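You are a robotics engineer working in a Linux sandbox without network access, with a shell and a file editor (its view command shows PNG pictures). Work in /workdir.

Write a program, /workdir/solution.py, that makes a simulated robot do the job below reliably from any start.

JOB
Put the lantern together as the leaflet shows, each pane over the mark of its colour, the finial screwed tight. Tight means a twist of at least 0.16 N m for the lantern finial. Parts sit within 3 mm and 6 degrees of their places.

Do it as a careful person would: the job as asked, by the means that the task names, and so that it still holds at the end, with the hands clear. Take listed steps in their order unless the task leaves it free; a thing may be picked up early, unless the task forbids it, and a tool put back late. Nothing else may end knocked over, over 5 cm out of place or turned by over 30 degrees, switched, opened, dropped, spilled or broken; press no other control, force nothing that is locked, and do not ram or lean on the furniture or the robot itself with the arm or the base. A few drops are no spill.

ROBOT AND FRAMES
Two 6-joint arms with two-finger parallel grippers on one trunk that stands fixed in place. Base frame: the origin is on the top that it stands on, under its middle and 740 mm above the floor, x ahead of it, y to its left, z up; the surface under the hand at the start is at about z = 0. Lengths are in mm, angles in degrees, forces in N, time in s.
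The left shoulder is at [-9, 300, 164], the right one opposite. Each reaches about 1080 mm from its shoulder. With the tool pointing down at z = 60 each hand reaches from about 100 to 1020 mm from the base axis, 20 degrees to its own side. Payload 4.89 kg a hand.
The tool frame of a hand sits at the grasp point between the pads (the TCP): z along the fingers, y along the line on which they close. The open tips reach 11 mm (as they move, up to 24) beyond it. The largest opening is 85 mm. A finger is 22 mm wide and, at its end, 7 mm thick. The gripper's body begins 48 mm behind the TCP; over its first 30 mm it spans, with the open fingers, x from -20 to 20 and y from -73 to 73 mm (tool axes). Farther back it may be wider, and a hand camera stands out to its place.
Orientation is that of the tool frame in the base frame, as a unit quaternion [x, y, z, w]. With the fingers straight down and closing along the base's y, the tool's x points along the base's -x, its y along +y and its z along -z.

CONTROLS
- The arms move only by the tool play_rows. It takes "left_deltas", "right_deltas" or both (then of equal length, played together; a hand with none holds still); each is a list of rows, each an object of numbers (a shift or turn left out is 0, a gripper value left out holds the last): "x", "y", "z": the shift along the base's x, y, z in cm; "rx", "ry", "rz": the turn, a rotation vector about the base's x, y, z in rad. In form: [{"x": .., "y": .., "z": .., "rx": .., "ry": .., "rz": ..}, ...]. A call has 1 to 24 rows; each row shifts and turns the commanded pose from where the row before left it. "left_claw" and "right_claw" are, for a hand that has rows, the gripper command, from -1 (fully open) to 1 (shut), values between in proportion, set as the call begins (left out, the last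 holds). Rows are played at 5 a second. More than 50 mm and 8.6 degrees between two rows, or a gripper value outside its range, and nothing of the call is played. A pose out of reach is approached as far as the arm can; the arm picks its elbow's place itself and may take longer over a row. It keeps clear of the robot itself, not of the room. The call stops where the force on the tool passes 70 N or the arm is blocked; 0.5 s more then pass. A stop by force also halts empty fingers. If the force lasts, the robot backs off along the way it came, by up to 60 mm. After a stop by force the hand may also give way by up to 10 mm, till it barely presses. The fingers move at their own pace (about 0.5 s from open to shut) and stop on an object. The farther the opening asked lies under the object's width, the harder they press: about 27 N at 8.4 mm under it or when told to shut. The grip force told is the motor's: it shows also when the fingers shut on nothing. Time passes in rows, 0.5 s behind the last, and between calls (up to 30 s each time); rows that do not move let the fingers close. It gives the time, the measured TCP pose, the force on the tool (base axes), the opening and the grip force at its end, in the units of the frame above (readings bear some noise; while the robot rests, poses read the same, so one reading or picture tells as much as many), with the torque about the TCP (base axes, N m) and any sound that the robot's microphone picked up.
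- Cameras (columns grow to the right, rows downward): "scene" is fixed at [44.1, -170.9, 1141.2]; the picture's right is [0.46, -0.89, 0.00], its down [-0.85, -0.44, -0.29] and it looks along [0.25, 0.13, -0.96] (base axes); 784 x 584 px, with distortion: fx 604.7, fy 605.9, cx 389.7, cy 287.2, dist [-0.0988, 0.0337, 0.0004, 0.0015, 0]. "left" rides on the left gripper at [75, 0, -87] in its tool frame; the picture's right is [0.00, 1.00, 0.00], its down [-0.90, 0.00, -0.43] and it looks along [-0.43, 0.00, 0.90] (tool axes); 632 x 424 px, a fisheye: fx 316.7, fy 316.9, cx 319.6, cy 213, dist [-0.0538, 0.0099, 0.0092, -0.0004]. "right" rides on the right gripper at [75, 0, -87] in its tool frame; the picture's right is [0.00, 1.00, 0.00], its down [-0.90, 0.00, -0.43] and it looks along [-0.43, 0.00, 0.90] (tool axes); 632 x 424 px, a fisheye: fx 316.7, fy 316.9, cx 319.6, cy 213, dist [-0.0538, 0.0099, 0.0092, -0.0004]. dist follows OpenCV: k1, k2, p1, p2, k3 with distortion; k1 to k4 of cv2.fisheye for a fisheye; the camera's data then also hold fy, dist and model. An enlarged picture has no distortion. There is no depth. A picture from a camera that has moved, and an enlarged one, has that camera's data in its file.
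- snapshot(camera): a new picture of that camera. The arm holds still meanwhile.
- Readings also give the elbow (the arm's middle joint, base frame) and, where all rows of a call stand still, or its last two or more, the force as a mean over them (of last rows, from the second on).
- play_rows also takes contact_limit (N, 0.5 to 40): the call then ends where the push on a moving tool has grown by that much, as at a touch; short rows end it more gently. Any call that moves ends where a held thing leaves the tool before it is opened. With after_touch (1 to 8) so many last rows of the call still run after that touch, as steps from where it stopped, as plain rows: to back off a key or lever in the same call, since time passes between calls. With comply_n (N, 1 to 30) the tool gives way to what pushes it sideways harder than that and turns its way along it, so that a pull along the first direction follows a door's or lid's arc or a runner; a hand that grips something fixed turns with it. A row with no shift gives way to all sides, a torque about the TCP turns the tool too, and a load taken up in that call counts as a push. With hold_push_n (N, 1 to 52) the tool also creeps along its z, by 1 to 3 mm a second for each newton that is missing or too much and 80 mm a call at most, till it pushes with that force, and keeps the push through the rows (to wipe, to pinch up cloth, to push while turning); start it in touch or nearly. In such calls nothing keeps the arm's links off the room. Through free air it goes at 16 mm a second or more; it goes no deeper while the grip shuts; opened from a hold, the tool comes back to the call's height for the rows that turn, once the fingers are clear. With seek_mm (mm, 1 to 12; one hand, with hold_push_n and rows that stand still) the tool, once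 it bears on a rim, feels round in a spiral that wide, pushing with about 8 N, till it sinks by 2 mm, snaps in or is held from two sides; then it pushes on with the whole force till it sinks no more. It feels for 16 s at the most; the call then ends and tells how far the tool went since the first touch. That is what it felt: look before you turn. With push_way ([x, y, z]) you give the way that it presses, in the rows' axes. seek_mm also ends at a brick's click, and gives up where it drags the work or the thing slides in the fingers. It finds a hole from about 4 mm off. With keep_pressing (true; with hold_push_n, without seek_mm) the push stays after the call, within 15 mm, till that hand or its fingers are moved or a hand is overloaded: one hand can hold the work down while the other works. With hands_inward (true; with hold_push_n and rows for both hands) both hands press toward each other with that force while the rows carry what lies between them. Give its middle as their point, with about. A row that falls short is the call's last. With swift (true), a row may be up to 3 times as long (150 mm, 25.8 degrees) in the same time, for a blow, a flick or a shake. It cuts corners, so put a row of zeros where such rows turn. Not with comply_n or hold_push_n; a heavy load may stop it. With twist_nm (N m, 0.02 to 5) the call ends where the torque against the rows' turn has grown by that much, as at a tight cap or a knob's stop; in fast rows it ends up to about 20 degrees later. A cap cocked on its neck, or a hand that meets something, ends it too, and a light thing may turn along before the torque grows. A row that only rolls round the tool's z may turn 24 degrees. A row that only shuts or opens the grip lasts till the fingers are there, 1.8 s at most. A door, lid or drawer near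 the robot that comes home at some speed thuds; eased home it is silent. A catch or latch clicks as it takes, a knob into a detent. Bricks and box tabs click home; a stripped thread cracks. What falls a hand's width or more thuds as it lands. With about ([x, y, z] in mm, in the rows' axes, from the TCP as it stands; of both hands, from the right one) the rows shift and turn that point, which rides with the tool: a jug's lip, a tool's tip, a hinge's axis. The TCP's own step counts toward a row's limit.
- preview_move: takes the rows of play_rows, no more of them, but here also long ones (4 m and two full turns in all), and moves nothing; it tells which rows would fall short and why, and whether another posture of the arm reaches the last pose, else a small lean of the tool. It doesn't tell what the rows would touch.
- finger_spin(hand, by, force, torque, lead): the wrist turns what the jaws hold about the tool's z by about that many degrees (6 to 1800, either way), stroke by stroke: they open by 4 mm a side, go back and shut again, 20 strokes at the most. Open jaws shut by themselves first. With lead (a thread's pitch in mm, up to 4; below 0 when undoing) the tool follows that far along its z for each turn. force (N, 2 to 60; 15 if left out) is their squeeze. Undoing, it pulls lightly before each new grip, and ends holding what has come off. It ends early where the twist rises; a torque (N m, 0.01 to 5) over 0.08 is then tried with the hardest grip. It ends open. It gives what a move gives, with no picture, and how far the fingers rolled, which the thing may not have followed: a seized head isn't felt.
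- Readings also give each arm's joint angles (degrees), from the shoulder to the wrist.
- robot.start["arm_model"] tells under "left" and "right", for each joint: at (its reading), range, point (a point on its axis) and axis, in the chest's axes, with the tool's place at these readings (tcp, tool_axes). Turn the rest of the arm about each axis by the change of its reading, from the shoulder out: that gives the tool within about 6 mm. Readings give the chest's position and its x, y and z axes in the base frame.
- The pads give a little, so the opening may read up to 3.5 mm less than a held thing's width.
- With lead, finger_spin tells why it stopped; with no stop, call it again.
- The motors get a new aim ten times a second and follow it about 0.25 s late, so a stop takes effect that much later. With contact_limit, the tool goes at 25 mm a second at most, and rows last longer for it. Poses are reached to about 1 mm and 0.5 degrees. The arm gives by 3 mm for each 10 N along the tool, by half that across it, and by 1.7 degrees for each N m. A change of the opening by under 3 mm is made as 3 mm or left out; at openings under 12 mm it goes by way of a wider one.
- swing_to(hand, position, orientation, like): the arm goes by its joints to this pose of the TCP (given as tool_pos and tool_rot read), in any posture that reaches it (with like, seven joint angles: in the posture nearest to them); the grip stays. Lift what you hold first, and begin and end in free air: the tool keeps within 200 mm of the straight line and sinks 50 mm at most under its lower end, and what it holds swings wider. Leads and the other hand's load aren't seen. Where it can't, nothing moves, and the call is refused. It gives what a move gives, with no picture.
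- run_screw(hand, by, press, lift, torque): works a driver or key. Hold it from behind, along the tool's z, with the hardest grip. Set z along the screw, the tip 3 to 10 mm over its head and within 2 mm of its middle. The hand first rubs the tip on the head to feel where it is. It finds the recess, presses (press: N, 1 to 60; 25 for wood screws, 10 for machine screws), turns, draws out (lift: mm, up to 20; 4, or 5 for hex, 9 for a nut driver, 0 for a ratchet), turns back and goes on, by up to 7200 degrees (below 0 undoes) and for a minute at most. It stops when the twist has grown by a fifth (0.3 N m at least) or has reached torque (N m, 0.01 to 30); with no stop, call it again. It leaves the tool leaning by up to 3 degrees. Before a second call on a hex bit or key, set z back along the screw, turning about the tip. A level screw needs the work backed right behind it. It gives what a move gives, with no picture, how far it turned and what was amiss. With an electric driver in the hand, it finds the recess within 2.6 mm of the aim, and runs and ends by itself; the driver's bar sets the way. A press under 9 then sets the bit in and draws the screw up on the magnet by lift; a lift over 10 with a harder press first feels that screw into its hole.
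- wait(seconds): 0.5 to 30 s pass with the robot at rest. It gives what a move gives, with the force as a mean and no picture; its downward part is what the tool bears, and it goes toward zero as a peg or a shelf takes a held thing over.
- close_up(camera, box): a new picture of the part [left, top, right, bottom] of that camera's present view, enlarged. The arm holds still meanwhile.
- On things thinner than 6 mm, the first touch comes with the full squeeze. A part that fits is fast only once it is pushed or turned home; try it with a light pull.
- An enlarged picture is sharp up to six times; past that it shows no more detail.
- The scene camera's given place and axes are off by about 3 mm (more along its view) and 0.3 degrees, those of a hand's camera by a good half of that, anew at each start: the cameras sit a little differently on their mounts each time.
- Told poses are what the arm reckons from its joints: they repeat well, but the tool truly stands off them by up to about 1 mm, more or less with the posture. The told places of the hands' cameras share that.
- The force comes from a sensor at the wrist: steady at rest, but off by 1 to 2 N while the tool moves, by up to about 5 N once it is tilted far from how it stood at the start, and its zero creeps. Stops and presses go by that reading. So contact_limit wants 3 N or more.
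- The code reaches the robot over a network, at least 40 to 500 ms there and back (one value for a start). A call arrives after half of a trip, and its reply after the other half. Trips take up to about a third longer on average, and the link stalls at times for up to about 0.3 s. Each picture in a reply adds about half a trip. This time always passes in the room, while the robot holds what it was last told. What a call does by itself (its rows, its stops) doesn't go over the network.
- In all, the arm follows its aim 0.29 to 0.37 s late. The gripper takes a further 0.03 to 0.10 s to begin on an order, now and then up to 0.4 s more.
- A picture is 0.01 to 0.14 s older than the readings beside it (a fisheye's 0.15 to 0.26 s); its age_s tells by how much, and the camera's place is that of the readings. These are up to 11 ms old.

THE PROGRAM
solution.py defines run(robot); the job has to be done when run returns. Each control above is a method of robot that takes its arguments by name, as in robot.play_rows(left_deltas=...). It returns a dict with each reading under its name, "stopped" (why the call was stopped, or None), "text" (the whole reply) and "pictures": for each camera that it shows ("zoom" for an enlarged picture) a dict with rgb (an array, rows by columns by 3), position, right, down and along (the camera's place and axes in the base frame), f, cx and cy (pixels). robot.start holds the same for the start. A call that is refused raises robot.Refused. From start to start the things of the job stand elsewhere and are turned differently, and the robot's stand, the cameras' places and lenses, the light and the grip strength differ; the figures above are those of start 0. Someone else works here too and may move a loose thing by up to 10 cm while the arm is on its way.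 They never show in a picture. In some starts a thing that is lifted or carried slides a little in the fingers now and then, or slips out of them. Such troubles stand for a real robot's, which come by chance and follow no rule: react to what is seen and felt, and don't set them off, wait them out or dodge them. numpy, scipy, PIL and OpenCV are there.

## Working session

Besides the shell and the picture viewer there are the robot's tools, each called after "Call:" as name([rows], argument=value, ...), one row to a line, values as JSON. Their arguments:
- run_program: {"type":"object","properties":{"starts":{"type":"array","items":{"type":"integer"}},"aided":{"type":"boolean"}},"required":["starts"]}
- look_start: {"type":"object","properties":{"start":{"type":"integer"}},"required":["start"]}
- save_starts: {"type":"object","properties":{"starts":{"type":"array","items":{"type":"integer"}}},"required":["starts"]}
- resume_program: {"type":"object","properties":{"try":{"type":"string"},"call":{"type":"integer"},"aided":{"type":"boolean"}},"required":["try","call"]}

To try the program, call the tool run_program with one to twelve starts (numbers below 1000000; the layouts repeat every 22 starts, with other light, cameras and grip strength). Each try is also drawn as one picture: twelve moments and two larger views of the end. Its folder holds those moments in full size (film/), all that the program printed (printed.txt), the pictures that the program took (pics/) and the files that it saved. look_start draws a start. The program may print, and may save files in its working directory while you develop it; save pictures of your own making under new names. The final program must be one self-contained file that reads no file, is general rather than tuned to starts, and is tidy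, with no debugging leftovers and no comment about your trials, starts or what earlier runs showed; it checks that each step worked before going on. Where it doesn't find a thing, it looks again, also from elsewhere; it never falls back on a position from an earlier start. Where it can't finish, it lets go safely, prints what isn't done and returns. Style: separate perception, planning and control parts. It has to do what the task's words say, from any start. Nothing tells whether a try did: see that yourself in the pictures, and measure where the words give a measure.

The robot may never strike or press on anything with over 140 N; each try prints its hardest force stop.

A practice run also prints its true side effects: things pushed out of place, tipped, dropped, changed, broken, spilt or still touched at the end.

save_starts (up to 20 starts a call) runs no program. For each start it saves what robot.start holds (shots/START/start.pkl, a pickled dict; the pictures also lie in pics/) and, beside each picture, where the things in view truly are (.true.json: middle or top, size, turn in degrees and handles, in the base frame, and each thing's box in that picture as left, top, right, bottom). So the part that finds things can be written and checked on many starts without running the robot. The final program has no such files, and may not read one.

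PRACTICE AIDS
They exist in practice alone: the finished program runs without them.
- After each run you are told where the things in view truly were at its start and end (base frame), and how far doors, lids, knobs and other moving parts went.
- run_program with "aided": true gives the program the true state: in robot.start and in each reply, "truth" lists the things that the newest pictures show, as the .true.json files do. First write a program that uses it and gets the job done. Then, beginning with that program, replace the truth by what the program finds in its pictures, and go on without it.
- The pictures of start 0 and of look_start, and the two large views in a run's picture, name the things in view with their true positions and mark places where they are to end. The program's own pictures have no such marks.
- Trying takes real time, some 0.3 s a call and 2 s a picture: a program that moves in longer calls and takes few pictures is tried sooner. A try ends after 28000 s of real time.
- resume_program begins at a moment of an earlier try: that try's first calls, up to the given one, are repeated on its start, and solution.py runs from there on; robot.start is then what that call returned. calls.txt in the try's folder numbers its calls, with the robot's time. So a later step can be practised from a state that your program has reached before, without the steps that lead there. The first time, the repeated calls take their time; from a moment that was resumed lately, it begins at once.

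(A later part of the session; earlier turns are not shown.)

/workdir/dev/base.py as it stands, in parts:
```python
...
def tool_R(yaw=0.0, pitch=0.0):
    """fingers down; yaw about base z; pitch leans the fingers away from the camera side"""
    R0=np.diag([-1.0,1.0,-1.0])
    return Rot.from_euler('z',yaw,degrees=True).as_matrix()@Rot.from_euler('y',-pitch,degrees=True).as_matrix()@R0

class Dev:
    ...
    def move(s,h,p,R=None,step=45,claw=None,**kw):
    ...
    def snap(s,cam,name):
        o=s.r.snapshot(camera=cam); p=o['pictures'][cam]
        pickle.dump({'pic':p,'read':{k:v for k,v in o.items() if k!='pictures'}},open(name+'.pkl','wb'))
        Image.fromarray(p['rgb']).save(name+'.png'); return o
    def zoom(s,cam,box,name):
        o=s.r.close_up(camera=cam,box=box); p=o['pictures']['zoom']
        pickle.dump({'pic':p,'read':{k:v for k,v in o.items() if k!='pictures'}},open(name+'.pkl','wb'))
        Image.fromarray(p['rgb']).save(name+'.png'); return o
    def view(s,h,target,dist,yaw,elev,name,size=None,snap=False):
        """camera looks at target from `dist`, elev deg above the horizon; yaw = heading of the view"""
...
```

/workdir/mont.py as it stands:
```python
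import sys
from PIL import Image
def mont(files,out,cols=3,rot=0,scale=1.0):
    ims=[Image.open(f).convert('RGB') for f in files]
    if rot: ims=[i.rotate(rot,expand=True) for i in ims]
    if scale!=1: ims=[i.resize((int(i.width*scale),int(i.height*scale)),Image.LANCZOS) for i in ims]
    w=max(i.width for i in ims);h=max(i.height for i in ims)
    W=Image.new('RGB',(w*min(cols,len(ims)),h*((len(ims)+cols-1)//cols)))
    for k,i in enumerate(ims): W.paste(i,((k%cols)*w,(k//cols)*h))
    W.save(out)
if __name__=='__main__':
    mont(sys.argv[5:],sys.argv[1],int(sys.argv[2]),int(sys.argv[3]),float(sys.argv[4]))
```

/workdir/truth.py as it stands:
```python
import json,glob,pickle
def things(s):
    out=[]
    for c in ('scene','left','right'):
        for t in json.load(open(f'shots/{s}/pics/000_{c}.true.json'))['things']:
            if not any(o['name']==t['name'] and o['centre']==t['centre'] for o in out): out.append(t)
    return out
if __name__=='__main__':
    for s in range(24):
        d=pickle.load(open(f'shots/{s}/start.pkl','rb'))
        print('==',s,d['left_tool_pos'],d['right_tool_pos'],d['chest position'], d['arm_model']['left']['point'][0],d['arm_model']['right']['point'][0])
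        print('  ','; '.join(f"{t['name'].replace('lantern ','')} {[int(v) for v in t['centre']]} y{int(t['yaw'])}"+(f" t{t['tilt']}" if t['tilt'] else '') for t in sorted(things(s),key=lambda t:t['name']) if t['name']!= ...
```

View /workdir/pics/m.png

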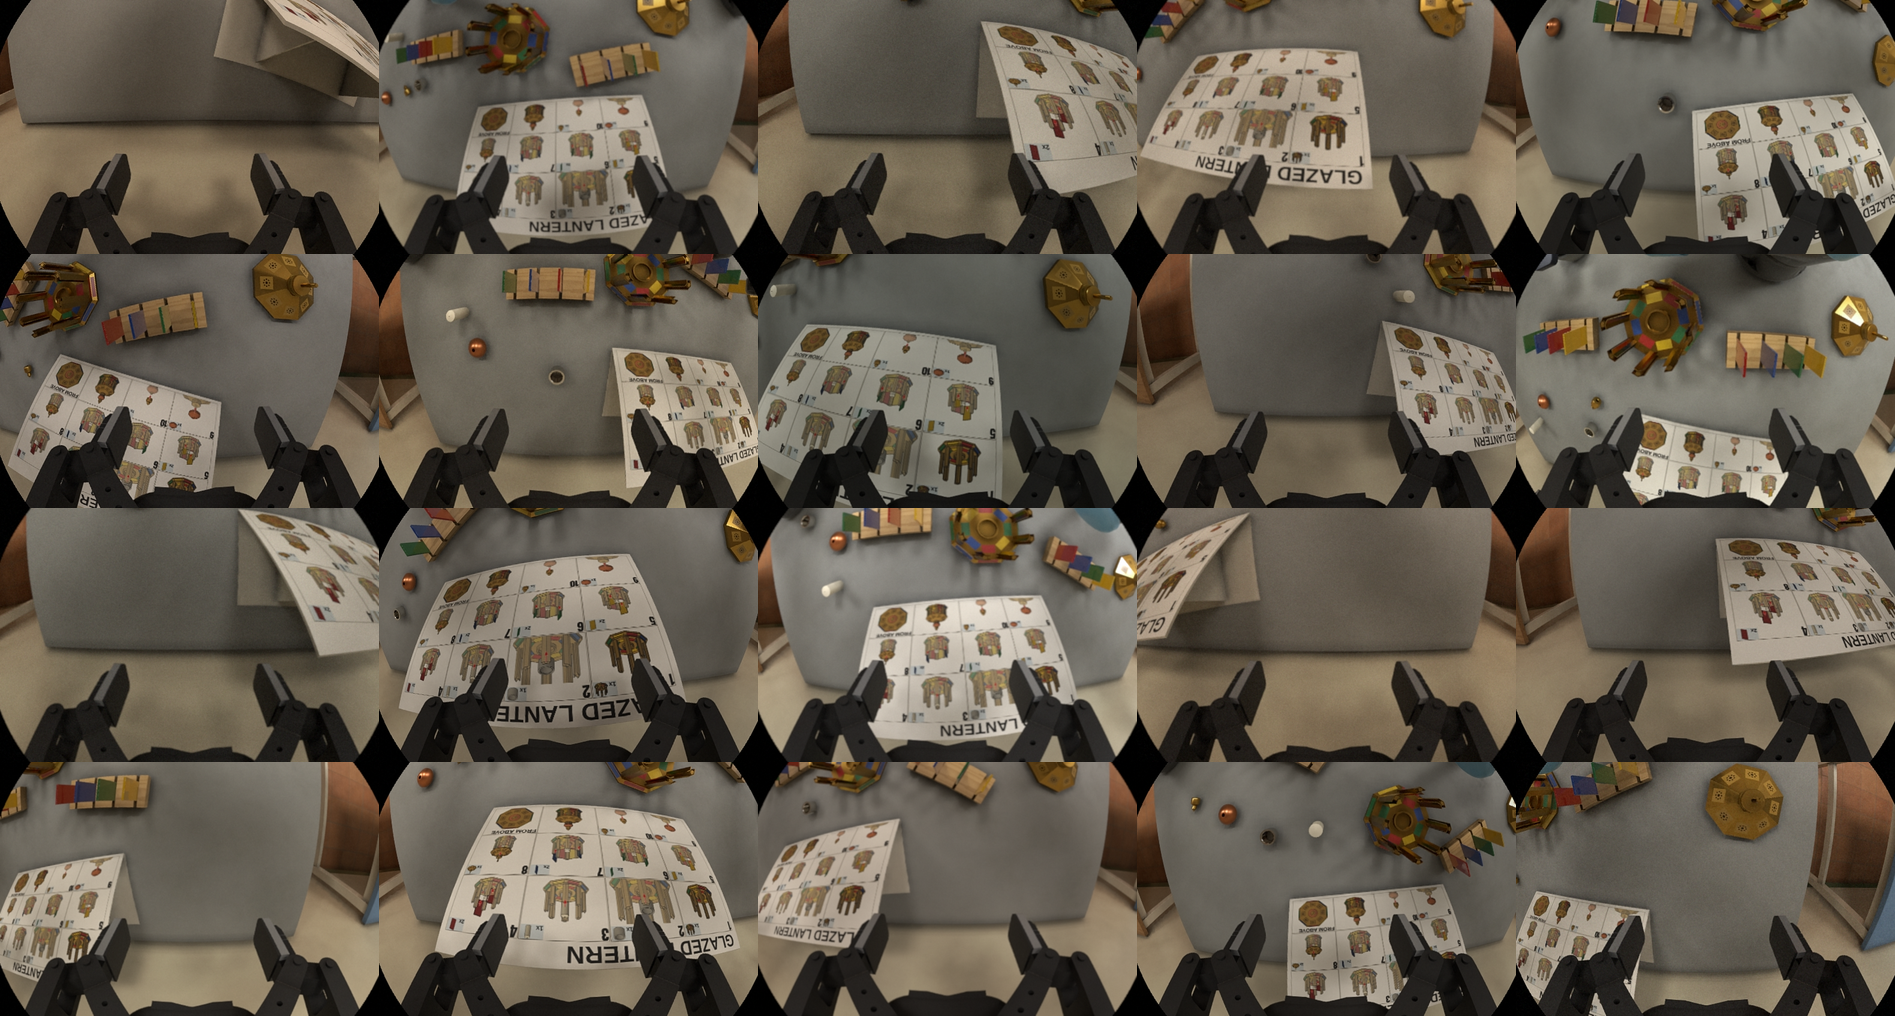

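```bash
cd /workdir; python3 -c "
import pickle,numpy as np,glob,os
from scipy.spatial.transform import Rotation as Rot
np.set_printoptions(precision=4,suppress=True,linewidth=200)
for f in sorted(glob.glob('runs/004_start0/*.pkl'),key=os.path.getmtime):
    d=pickle.load(open(f,'rb')); p=d['pic']; r=d['read']
    print(os.path.basename(f),p['f'],p['cx'],p['cy'],p['position'],p['along'],[k for k in r if k not in('text','stopped')][:4])
print(r)
"; grep -c . runs/004_start0/calls.txt; cat runs/004_start0/printed.txt | head
```

```text
frame_top_full.pkl 316.7 319.6 213.0 [327.  -89.8 360.7] [ 0.0002  0.0003 -1.    ] ['taken', 'truth']
frame_top.pkl 865.2 316.0 317.5 [327.  -89.8 360.7] [ 0.0002  0.0003 -1.    ] ['2.73 times; it has an f, cx and cy of its own', 'truth']
frame_60_full.pkl 316.7 319.6 213.0 [325.8  46.5 292.8] [ 0.0002 -0.4998 -0.8661] ['taken', 'truth']
frame_60.pkl 759.3 317.5 317.3 [325.8  46.5 292.7] [ 0.0002 -0.4997 -0.8661] ['2.40 times; it has an f, cx and cy of its own', 'truth']
frame_posts.pkl 759.3 317.5 317.3 [326.5  11.  317.6] [-0.0043 -0.438  -0.899 ] ['2.40 times; it has an f, cx and cy of its own', 'truth']
frame_35.pkl 967.6 318.0 317.5 [279.  176.5 249.3] [ 0.1439 -0.8083 -0.571 ] ['3.06 times; it has an f, cx and cy of its own', 'truth']
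holder_full.pkl 316.7 319.6 213.0 [335.  257.4 274.9] [ 0.0797 -0.4368 -0.8961] ['taken', 'truth']
holder.pkl 606.6 317.3 317.2 [335.  257.4 274.9] [ 0.0797 -0.4368 -0.8961] ['1.92 times; it has an f, cx and cy of its own', 'truth']
holder2_full.pkl 316.7 319.6 213.0 [224.4 149.  320.5] [ 0.4367 -0.0019 -0.8996] ['taken', 'truth']
holder2.pkl 767.6 317.5 317.3 [224.4 149.  320.5] [ 0.4367 -0.0019 -0.8996] ['2.42 times; it has an f, cx and cy of its own', 'truth']
roof_full.pkl 316.7 319.6 213.0 [246.5 344.7 312.1] [-0.2165 -0.3824 -0.8983] ['taken', 'truth']
roof.pkl 901.0 317.9 317.4 [246.5 344.7 312.1] [-0.2165 -0.3823 -0.8983] ['2.84 times; it has an f, cx and cy of its own', 'truth']
roof_side_full.pkl 316.7 319.6 213.0 [461.1 397.  208.6] [-0.7837 -0.4524 -0.4257] ['taken', 'truth']
roof_side.pkl 1164.3 316.1 317.9 [461.1 397.  208.6] [-0.7838 -0.4524 -0.4256] ['3.68 times; it has an f, cx and cy of its own', 'truth']
roof_stud.pkl 2357.6 312.7 642.4 [461.1 397.  208.6] [-0.7838 -0.4523 -0.4257] ['7.44 times; it has an f, cx and cy of its own', 'truth']
finial_full.pkl 316.7 319.6 213.0 [ 311.8 -430.7  175.6] [ 0.4351  0.0018 -0.9004] ['taken', 'truth']
finial.pkl 1849.1 319.5 319.1 [ 311.8 -430.7  175.6] [ 0.4351  0.0018 -0.9004] ['5.84 times; it has an f, cx and cy of its own', 'truth']
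finial_top_full.pkl 316.7 319.6 213.0 [ 390.8 -429.9  193.1] [-0.0009 -0.0068 -1.    ] ['taken', 'truth']
finial_top.pkl 1849.1 319.5 319.1 [ 390.8 -429.9  193.1] [-0.0009 -0.0068 -1.    ] ['5.84 times; it has an f, cx and cy of its own', 'truth']
finial_a.pkl 1943.1 319.7 319.3 [ 268.2 -544.2  154.8] [ 0.5608  0.5229 -0.6419] ['6.14 times; it has an f, cx and cy of its own', 'truth']
finial_b.pkl 1943.1 319.7 319.3 [ 492.7 -468.3  155.4] [-0.6727  0.3628 -0.6449] ['6.14 times; it has an f, cx and cy of its own', 'truth']
cup.pkl 1943.1 319.7 319.3 [ 277.8 -336.6  206.5] [ 0.4334  0.2463 -0.8669] ['6.14 times; it has an f, cx and cy of its own', 'truth']
dome.pkl 1984.0 316.3 318.9 [ 472.3 -367.8  224.7] [-0.0017  0.4983 -0.867 ] ['6.26 times; it has an f, cx and cy of its own', 'truth']
dome_side.pkl 2026.6 319.9 319.4 [ 553.9 -475.   157.8] [-0.2926  0.8148 -0.5004] ['6.40 times; it has an f, cx and cy of its own', 'truth']
candle.pkl 1727.2 316.2 318.9 [ 351.4 -379.3  216.9] [-0.3756 -0.6669 -0.6436] ['5.45 times; it has an f, cx and cy of its own', 'truth']
{'stopped': None, 'text': '5.45 times; it has an f, cx and cy of its own', '5.45 times; it has an f, cx and cy of its own': '', 'truth': [{'name': 'lantern frame', 'centre': [326.0, -89.0, 58.0], 'size': [156.0, 156.0, 116.0], 'yaw': 148.0, 'tilt': 0, 'foot_top_z': [0.0, 116.0]}, {'name': 'lantern pane', 'centre': [242.0, -297.0, 58.0], 'size': [40.0, 4.0, 91.0], 'yaw': 15.0, 'tilt': 0, 'foot_top_z': [12.0, 103.0]}, {'name': 'lantern pane', 'centre': [359.0, 127.0, 58.0], 'size': [40.0, 4.0, 91.0], 'yaw': 11.0, 'tilt': 0, 'foot_top_z': [12.0, 103.0]}, {'name': 'lantern roof', 'centre': [186.0, 239.0, 61.0], 'size': [146.0, 146.0, 121.0], 'yaw': -156.0, 'tilt': 0, 'foot_top_z': [0.0, 121.0]}, {'name': 'lantern pane',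 'centre': [369.0, 80.0, 58.0], 'size': [40.0, 4.0, 91.0], 'yaw': 11.0, 'tilt': 0, 'foot_top_z': [12.0, 103.0]}, {'name': 'lantern pane', 'centre': [230.0, -250.0, 58.0], 'size': [40.0, 4.0, 91.0], 'yaw': 15.0, 'tilt': 0, 'foot_top_z': [12.0, 103.0]}, {'name': 'lantern candle', 'centre': [245.0, -566.0, 36.0], 'size': [26.0, 26.0, 71.0], 'yaw': 7.0, 'tilt': 0, 'foot_top_z': [0.0, 71.0]}, {'name': 'lantern pane', 'centre': [350.0, 174.0, 58.0], 'size': [40.0, 4.0, 91.0], 'yaw': 11.0, 'tilt': 0, 'foot_top_z': [12.0, 103.0]}, {'name': 'lantern pane', 'centre': [255.0, -339.0, 58.0], 'size': [40.0, 4.0, 91.0], 'yaw': 14.0, 'tilt': 5, 'foot_top_z': [12.0, 103.0]}, {'name': 'lantern pane', 'centre': [341.0, 221.0, 58.0], 'size': [40.0, 4.0, 91.0], 'yaw': 11.0, 'tilt': 0, 'foot_top_z': [12.0, 103.0]}, {'name': 'candle cup', 'centre': [373.0, -283.0, 15.0], 'size': [36.0, 36.0, 30.0], 'yaw': -28.0, 'tilt': 0, 'foot_top_z': [0.0, 30.0]}, {'name': 'lantern dome', 'centre': [472.0, -248.0, 17.0], 'size': [51.0, 48.0, 34.0], 'yaw': -145.0, 'tilt': 0, 'foot_top_z': [0.0, 34.0]}, {'name': 'lantern pane', 'centre': [266.0, -393.0, 58.0], 'size': [40.0, 4.0, 91.0], 'yaw': 15.0, 'tilt': 4, 'foot_top_z': [12.0, 103.0]}, {'name': 'lantern finial', 'centre': [391.0, -431.0, 13.0], 'size': [26.0, 26.0, 39.0], 'yaw': -137.0, 'tilt': 90, 'foot_top_z': [0.0, 26.0]}, {'name': 'pane holder', 'centre': [248.0, -320.0, 14.0], 'size': [184.0, 68.0, 28.0], 'yaw': -75.0, 'tilt': 0, 'foot_top_z': [0.0, 28.0]}]}
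63
```

```bash
cd /workdir; cat > dev/cam.py <<'E'
import numpy as np, cv2, pickle, json
from PIL import Image
class Cam:
    def __init__(s,p):
        s.rgb=p.get('rgb'); s.pos=np.array(p['position'],float)
        R=np.array([p['right'],p['down'],p['along']],float).T
        u,_,v=np.linalg.svd(R); s.R=u@v
        s.f=p['f']; s.fy=p.get('fy',p['f']); s.cx=p['cx']; s.cy=p['cy']; s.model=p.get('model'); s.dist=p.get('dist')
    def proj(s,P):
        q=(np.asarray(P,float)-s.pos)@s.R
        if s.model=='fisheye':
            r=np.hypot(q[...,0],q[...,1])+1e-9; th=np.arctan2(r,q[...,2]); t2=th*th; k=s.dist
            m=th*(1+t2*(k[0]+t2*(k[1]+t2*(k[2]+t2*k[3]))))/r
            x,y=q[...,0]*m,q[...,1]*m
        else:
            x,y=q[...,0]/q[...,2],q[...,1]/q[...,2]
            if s.model=='radial':
                k1,k2,p1,p2,k3=s.dist; r2=x*x+y*y; m=1+r2*(k1+r2*(k2+r2*k3))
                x,y=x*m+2*p1*x*y+p2*(r2+2*x*x),y*m+p1*(r2+2*y*y)+2*p2*x*y
        return np.stack([s.f*x+s.cx,s.fy*y+s.cy],-1)
    def ray(s,uv):
        uv=np.asarray(uv,float); x=(uv[...,0]-s.cx)/s.f; y=(uv[...,1]-s.cy)/s.fy
        if s.model=='fisheye':
            td=np.hypot(x,y)+1e-9; th=td.copy(); k=s.dist
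            for _ in range(8):
                t2=th*th; th=td/(1+t2*(k[0]+t2*(k[1]+t2*(k[2]+t2*k[3]))))
            d=np.stack([x/td*np.sin(th),y/td*np.sin(th),np.cos(th)],-1)
        elif s.model=='radial':
            n=cv2.undistortPoints(uv.reshape(-1,1,2),np.array([[s.f,0,s.cx],[0,s.fy,s.cy],[0,0,1]]),np.array(s.dist)).reshape(uv.shape)
            d=np.concatenate([n,np.ones_like(n[...,:1])],-1)
        else: d=np.stack([x,y,np.ones_like(x)],-1)
        d=d@s.R.T
        return d/np.linalg.norm(d,axis=-1,keepdims=True)
    def hit(s,uv,z):
        d=s.ray(uv); return s.pos+d*((z-s.pos[2])/d[...,2])[...,None]
    def rect(s,o,ex,ey,w,h,res):
        a=np.arange(-w/2,w/2,res); b=np.arange(-h/2,h/2,res)
        P=np.array(o,float)+a[None,:,None]*np.array(ex,float)+b[:,None,None]*np.array(ey,float)
        m=s.proj(P).astype(np.float32)
        return cv2.remap(s.rgb,m[...,0],m[...,1],cv2.INTER_CUBIC)
def load(f):
    d=pickle.load(open(f,'rb')); return Cam(d['pic'] if 'pic' in d else d)
def loadpng(f):
    p=json.load(open(f[:-4]+'.json')); p['rgb']=np.array(Image.open(f).convert('RGB')); return Cam(p)
def grid(im,res,step=5,gain=1.0):
    im=np.clip(im.astype(float)*gain,0,255).astype(np.uint8).copy(); h,w=im.shape[:2]; ov=im.copy()
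    for n,ax in ((w,0),(h,1)):
        for k in range(-int(n*res/2/step),int(n*res/2/step)+1):
            c=int(round(n/2+k*step/res)); col=(0,255,255) if k%2==0 else (255,255,255)
            if ax==0: cv2.line(ov,(c,0),(c,h),col,1); cv2.putText(im,str(k*step),(c+2,12),0,0.4,(255,255,0)); cv2.putText(ov,str(k*step),(c+2,12),0,0.4,(255,255,0))
            else: cv2.line(ov,(0,c),(w,c),col,1); cv2.putText(im,str(k*step),(2,c-2),0,0.4,(255,255,0)); cv2.putText(ov,str(k*step),(2,c-2),0,0.4,(255,255,0))
    return cv2.addWeighted(im,0.75,ov,0.25,0)
def save(ims,f='/workdir/pics/m.png',cols=3):
    h=max(i.shape[0] for i in ims); w=max(i.shape[1] for i in ims); cols=min(cols,len(ims))
    W=np.zeros((h*((len(ims)+cols-1)//cols),w*cols,3),np.uint8)
    for k,i in enumerate(ims): W[(k//cols)*h:(k//cols)*h+i.shape[0],(k%cols)*w:(k%cols)*w+i.shape[1]]=i
    Image.fromarray(W).save(f)
def tri(cams,uvs):
    A=np.zeros((3,3));b=np.zeros(3)
    for c,uv in zip(cams,uvs):
        d=c.ray(np.array(uv,float)); M=np.eye(3)-np.outer(d,d); A+=M; b+=M@c.pos
    P=np.linalg.solve(A,b)
    return P,[np.round(c.proj(P)-uv,1) for c,uv in zip(cams,uvs)]
E
python3 -c "
import sys; sys.path.insert(0,'dev')
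from cam import *
np.set_printoptions(precision=2,suppress=True)
D='runs/004_start0/'
a,b,c,e=[load(D+n+'.pkl') for n in ('frame_top','frame_60','frame_posts','frame_35')]
# blue inner marks centroids
def blobs(cam):
    im=cam.rgb.astype(float); m=((im[...,2]>im[...,0]*1.5)&(im[...,2]>im[...,1]*1.3)&(im[...,2]>40)).astype(np.uint8)
    n,l,st,ce=cv2.connectedComponentsWithStats(m)
    return [(st[i,4],ce[i]) for i in range(1,n) if st[i,4]>1500]
for cam in (a,b,c):
    for z in (16,20,24): print(z,[(n,cam.hit(ce,z)[:2]) for n,ce in blobs(cam)])
"
```

```text
16 [(np.int32(3028), array([ 280.11, -101.21])), (np.int32(3429), array([372.07, -80.89]))]
20 [(np.int32(3028), array([ 280.65, -101.08])), (np.int32(3429), array([371.54, -81.  ]))]
24 [(np.int32(3028), array([ 281.2 , -100.95])), (np.int32(3429), array([371.02, -81.1 ]))]
16 [(np.int32(3007), array([371.71, -84.65])), (np.int32(2713), array([ 278.95, -105.36]))]
20 [(np.int32(3007), array([371.04, -82.75])), (np.int32(2713), array([ 279.63, -103.17]))]
24 [(np.int32(3007), array([370.38, -80.86])), (np.int32(2713), array([ 280.31, -100.97]))]
16 [(np.int32(3067), array([371.88, -83.15])), (np.int32(2719), array([ 279.35, -103.88]))]
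20 [(np.int32(3067), array([371.28, -81.9 ])), (np.int32(2719), array([ 279.98, -102.35]))]
24 [(np.int32(3067), array([370.68, -80.65])), (np.int32(2719), array([ 280.6 , -100.83]))]
```

```bash
cd /workdir; python3 -c "
import sys; sys.path.insert(0,'dev')
from cam import *
D='runs/004_start0/'
a,b,c,e=[load(D+n+'.pkl') for n in ('frame_top','frame_60','frame_posts','frame_35')]
t=np.radians(12.46); ex=[np.cos(t),np.sin(t),0]; ey=[np.sin(t),-np.cos(t),0]
save([grid(a.rect([326.1,-91,z],ex,ey,170,170,0.17),0.17,5,1.6) for z in (24,116)],cols=2)
"
```

```text
(no output)
```

View /workdir/pics/m.png

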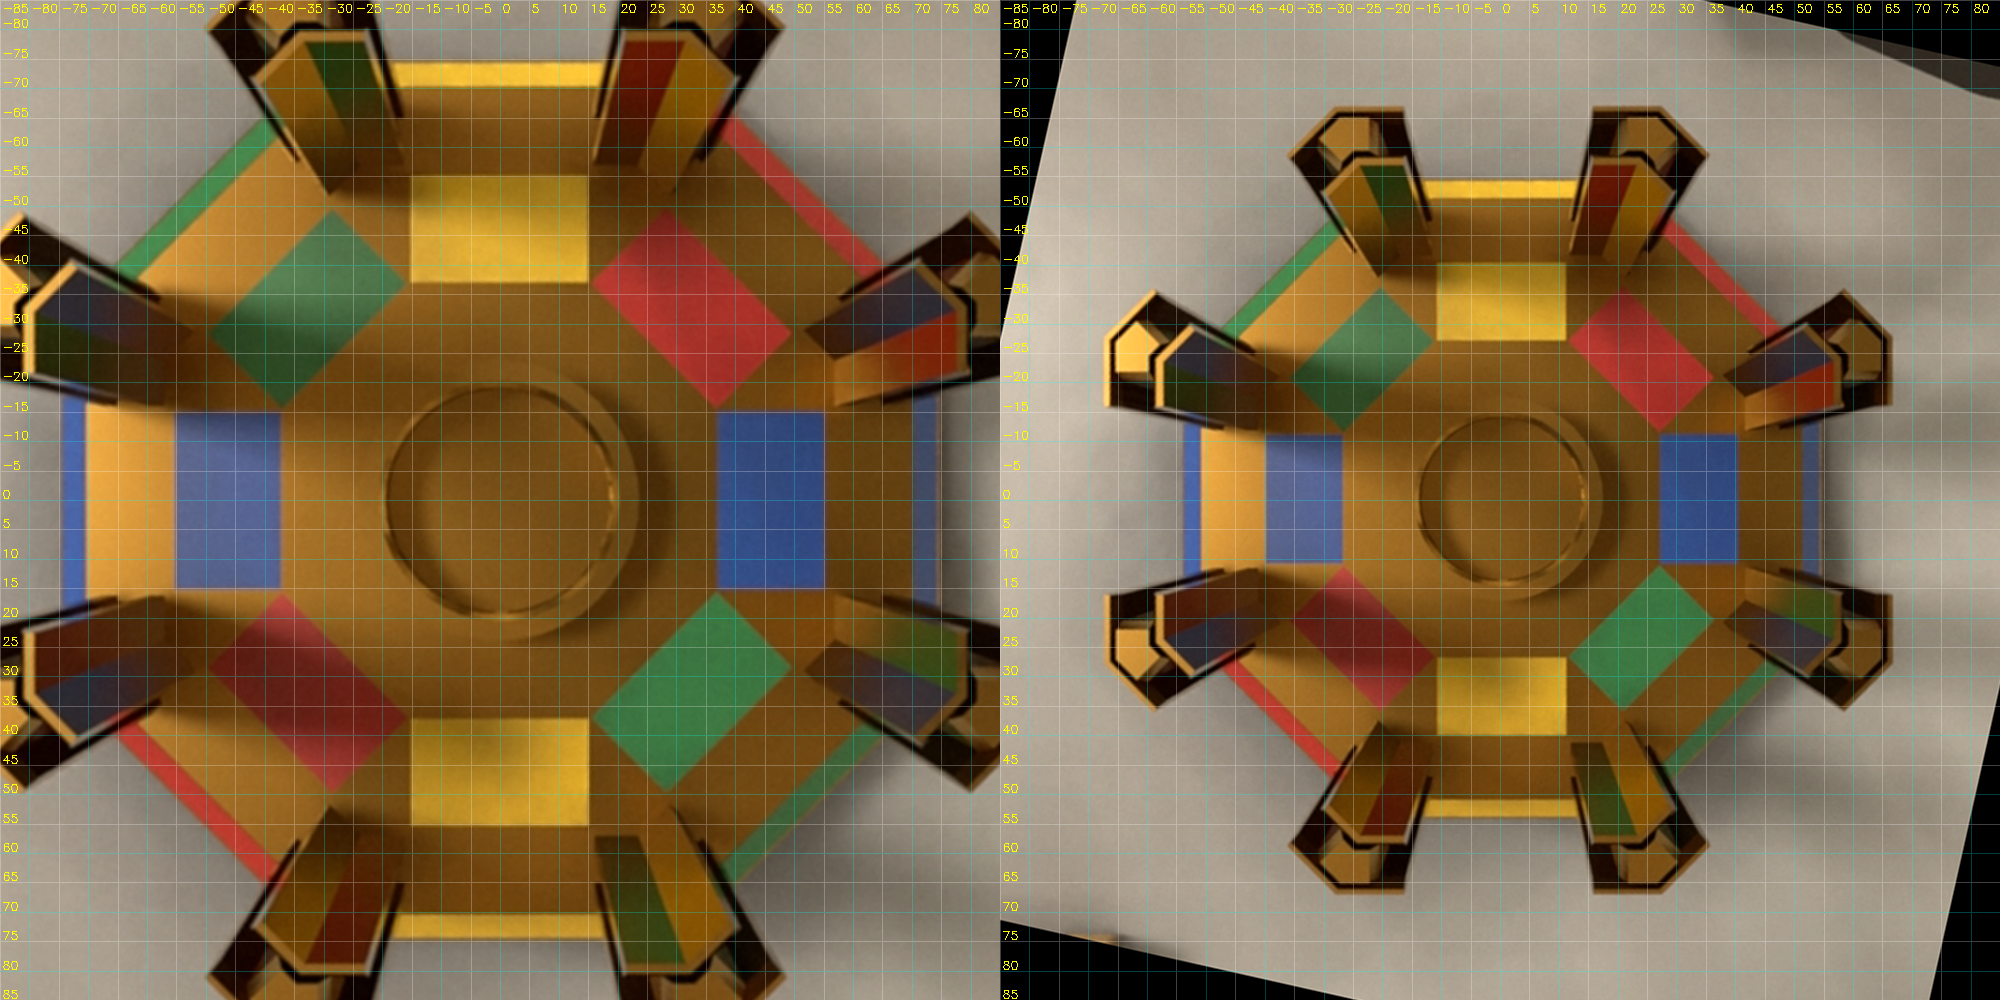

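```bash
cd /workdir; python3 -c "
from truth import things
import collections
c=collections.Counter()
for s in range(40):
    for t in things(s): c[(t['name'],tuple(t['size']),t['tilt'],tuple(t['foot_top_z']))]+=1
for k,v in sorted(c.items()): print(k,v)
"
cat dev/base.py > solution.py; cat >> solution.py <<'E'

def run(robot):
    d=Dev(robot)
    F=np.array([326.1,-90,0]); t=np.radians(12.5)
    u=np.array([np.cos(t),np.sin(t),0]); v=np.array([-u[1],u[0],0]); Z=np.array([0,0,1.])
    d.move('right',[450,-600,350])
    d.move('left',[400,-22,400])
    d.view('left',F-62*u+25*v+116*Z,170,12.5,90,'post_top',40)
    d.view('left',F-62*u+25*v+108*Z,190,12.5-90,45,'post_45',40)
    d.view('left',F+24*Z,270,12.5,90,'ring_top',60)
    d.view('left',F+30*Z,300,12.5-90,35,'ring_side',60)
    d.view('left',F+70*v+12*Z,300,12.5-90,35,'rim_side',75)
    d.move('left',[330,200,350],tool_R(0,0))
    d.view('left',[186,239,60],330,-156,15,'roof_side',170)
    d.view('left',[186,239,95],330,-156,15,'roof_stud',65)
    d.move('left',[330,300,350],tool_R(-120,0))
    d.view('left',[186,239,60],280,-111,90,'roof_top',170)
    d.move('left',[450,400,400],tool_R(0,0))
    for w,c in ((85,-1),(40,0.06),(26,0.39),(0,1)):
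        d.last=robot.play_rows(left_deltas=[{}]*5,left_claw=c)
        print(c,d.last['left_width'])
        d.snap('left',f'grip{w}')
        d.zoom('left',[150,170,490,424],f'gripz{w}')
    d.move('left',[450,100,300],tool_R(0,0))
    d.move('right',[450,-500,300],tool_R(0,0))
    d.view('right',[450,100,370],400,90,3,'hand_a',260)
    d.move('left',[450,100,300],tool_R(-90,0),claw=-1)
    d.view('right',[450,100,370],400,90,3,'hand_b',260)
    d.last=robot.play_rows(left_deltas=[{}]*5,left_claw=0.15)
    d.view('right',[450,100,370],400,90,3,'hand_c',260)
    d.move('left',[450,400,400],tool_R(0,0))
    d.move('right',[450,-400,350],tool_R(90,40))
    d.view('right',[0,0,300],550,150,20,'pole',None,True)
E
```

```text
('candle cup', (36.0, 36.0, 30.0), 0, (0.0, 30.0)) 38
('lantern candle', (26.0, 26.0, 71.0), 0, (0.0, 71.0)) 40
('lantern dome', (51.0, 48.0, 34.0), 0, (0.0, 34.0)) 38
('lantern finial', (26.0, 26.0, 39.0), 90, (0.0, 26.0)) 39
('lantern frame', (156.0, 156.0, 116.0), 0, (0.0, 116.0)) 40
('lantern pane', (40.0, 4.0, 91.0), 0, (12.0, 103.0)) 319
('lantern roof', (146.0, 146.0, 121.0), 0, (0.0, 121.0)) 40
('leaflet', (420.0, 193.0, 265.0), 0, (0.0, 265.0)) 40
('pane holder', (184.0, 68.0, 28.0), 0, (0.0, 28.0)) 34
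```

Call:
run_program(starts=[0])

```text
start 0: the program ran to its end; ended at 93 s after 59 calls; force stops 0; side effects: none; picture: runs/005_start0/film.png
truly, at the start (base frame, mm): lantern frame middle [326.0, -89.0, 58.0], turned 148.0 degrees; lantern pane middle [238.0, -290.0, 58.0], turned 12.0 degrees; lantern pane middle [359.0, 127.0, 58.0], turned 11.0 degrees; lantern roof middle [186.0, 239.0, 61.0], turned -156.0 degrees; lantern pane middle [369.0, 80.0, 58.0], turned 11.0 degrees; lantern pane middle [228.0, -243.0, 58.0], turned 12.0 degrees; lantern candle middle [245.0, -566.0, 36.0], turned 7.0 degrees; lantern pane middle [350.0, 174.0, 58.0], turned 11.0 degrees; lantern pane middle [248.0, -337.0, 58.0], turned 12.0 degrees; lantern pane middle [341.0, 221.0, 58.0], turned 11.0 degrees; candle cup middle [373.0, -283.0, 15.0], turned -28.0 degrees; lantern dome middle [472.0, -248.0, 17.0], turned -145.0 degrees; lantern pane middle [258.0, -384.0, 58.0], turned 12.0 degrees; lantern finial middle [391.0, -431.0, 13.0], turned -137.0 degrees; leaflet middle [626.0, -106.0, 133.0], turned -89.0 degrees; pane holder middle [243.0, -313.0, 14.0], turned -78.0 degrees
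truly, at the end (base frame, mm): lantern frame middle [326.0, -89.0, 58.0], turned 148.0 degrees; lantern pane middle [238.0, -290.0, 58.0], turned 12.0 degrees; lantern pane middle [359.0, 127.0, 58.0], turned 11.0 degrees; lantern roof middle [186.0, 239.0, 61.0], turned -156.0 degrees; lantern pane middle [369.0, 80.0, 58.0], turned 11.0 degrees; lantern pane middle [228.0, -243.0, 58.0], turned 12.0 degrees; lantern candle middle [245.0, -566.0, 36.0], turned 7.0 degrees; lantern pane middle [350.0, 174.0, 58.0], turned 11.0 degrees; lantern pane middle [248.0, -337.0, 58.0], turned 12.0 degrees; lantern pane middle [341.0, 221.0, 58.0], turned 11.0 degrees; candle cup middle [373.0, -283.0, 15.0], turned -28.0 degrees; lantern dome middle [472.0, -248.0, 17.0], turned -145.0 degrees; lantern pane middle [258.0, -384.0, 58.0], turned 12.0 degrees; lantern finial middle [391.0, -431.0, 13.0], turned -137.0 degrees
-1 85.2
0.06 39.5
0.39 25.5
1 0.0
```

```bash
cd /workdir/runs/005_start0; cat printed.txt; python3 ../../mont.py ../../pics/m.png 4 180 0.8 post_top.png post_45.png ring_top.png ring_side.png rim_side.png roof_side.png roof_stud.png roof_top.png hand_a.png hand_b.png hand_c.png pole_full.png
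```

```text
-1 85.2
0.06 39.5
0.39 25.5
1 0.0
```

View /workdir/pics/m.png

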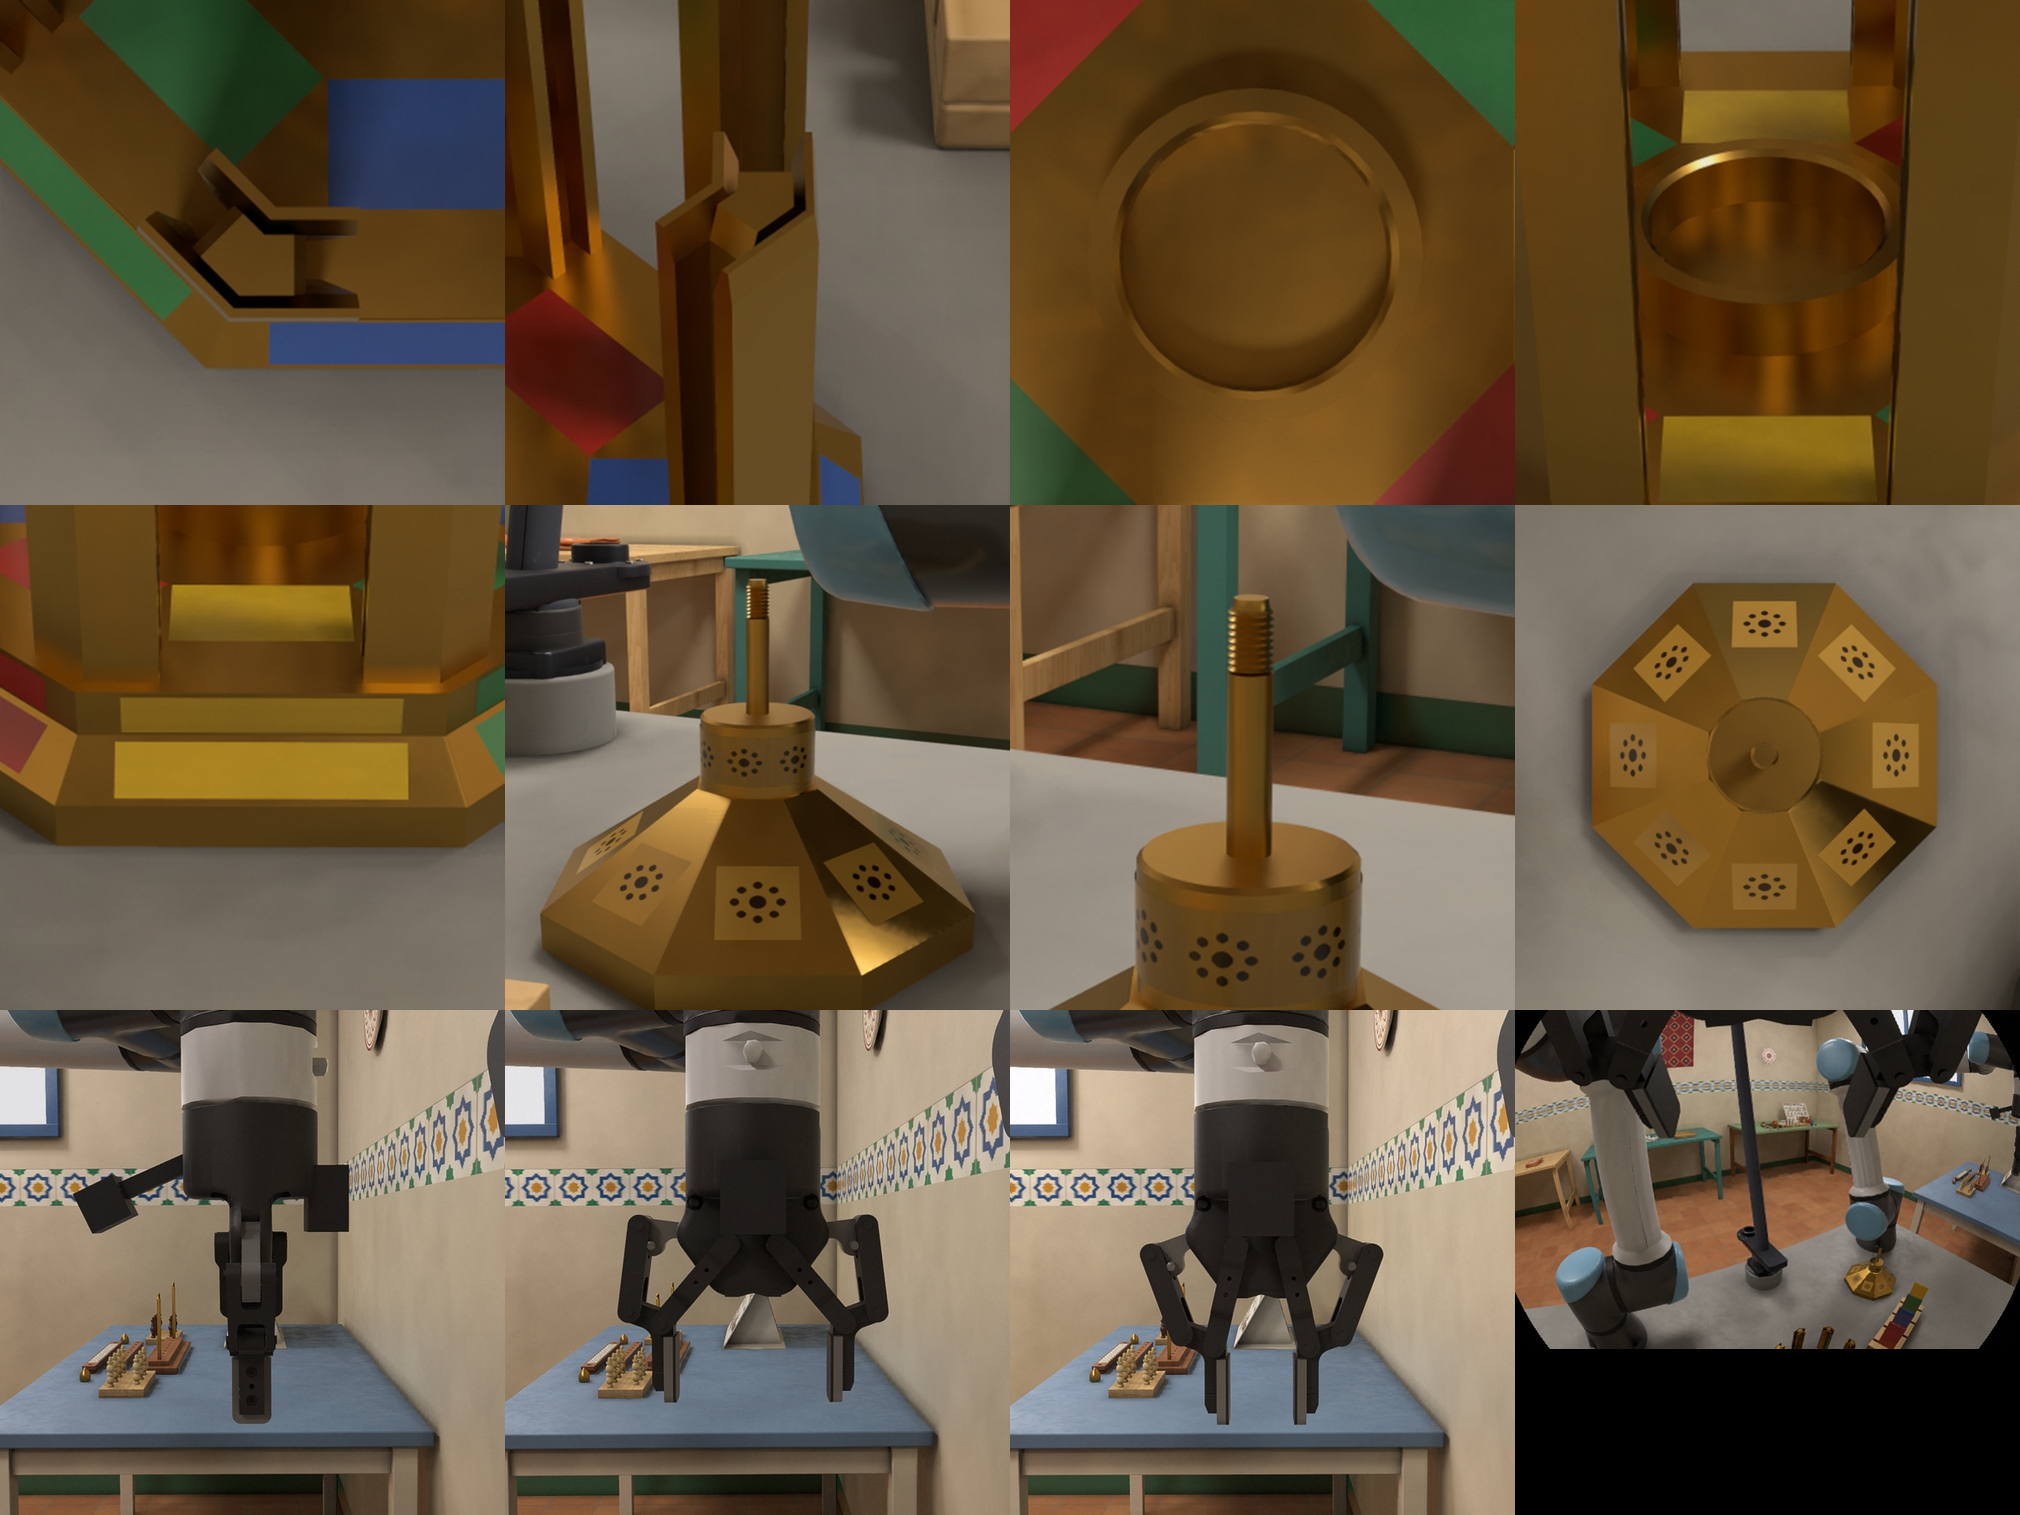

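```bash
cd /workdir; python3 -c "
import sys; sys.path.insert(0,'dev')
from cam import *
D='runs/005_start0/'
ims=[grid(load(D+n+'.pkl').rect([450,100,350],[1,0,0],[0,0,-1],200,200,0.3),0.3,10,2.5) for n in ('hand_a','hand_b','hand_c')]
t=np.radians(12.46); u=np.array([np.cos(t),np.sin(t),0]); v=np.array([-u[1],u[0],0]); F=np.array([326.1,-90.2,0])
ims.append(grid(load(D+'post_top.pkl').rect(F-62*u+25*v+[0,0,116],u,-v,33,33,0.05),0.05,2,2))
ims.append(grid(load(D+'ring_top.pkl').rect(F+[0,0,34],u,-v,53,53,0.08),0.08,2,2))
t=np.radians(-156); u=np.array([np.cos(t),np.sin(t),0]); v=np.array([-u[1],u[0],0])
ims.append(grid(load(D+'roof_stud.pkl').rect([186,239,95],v,[0,0,-1],66,66,0.1),0.1,2,1.3))
save(ims,cols=3)
"
```

```text
(no output)
```

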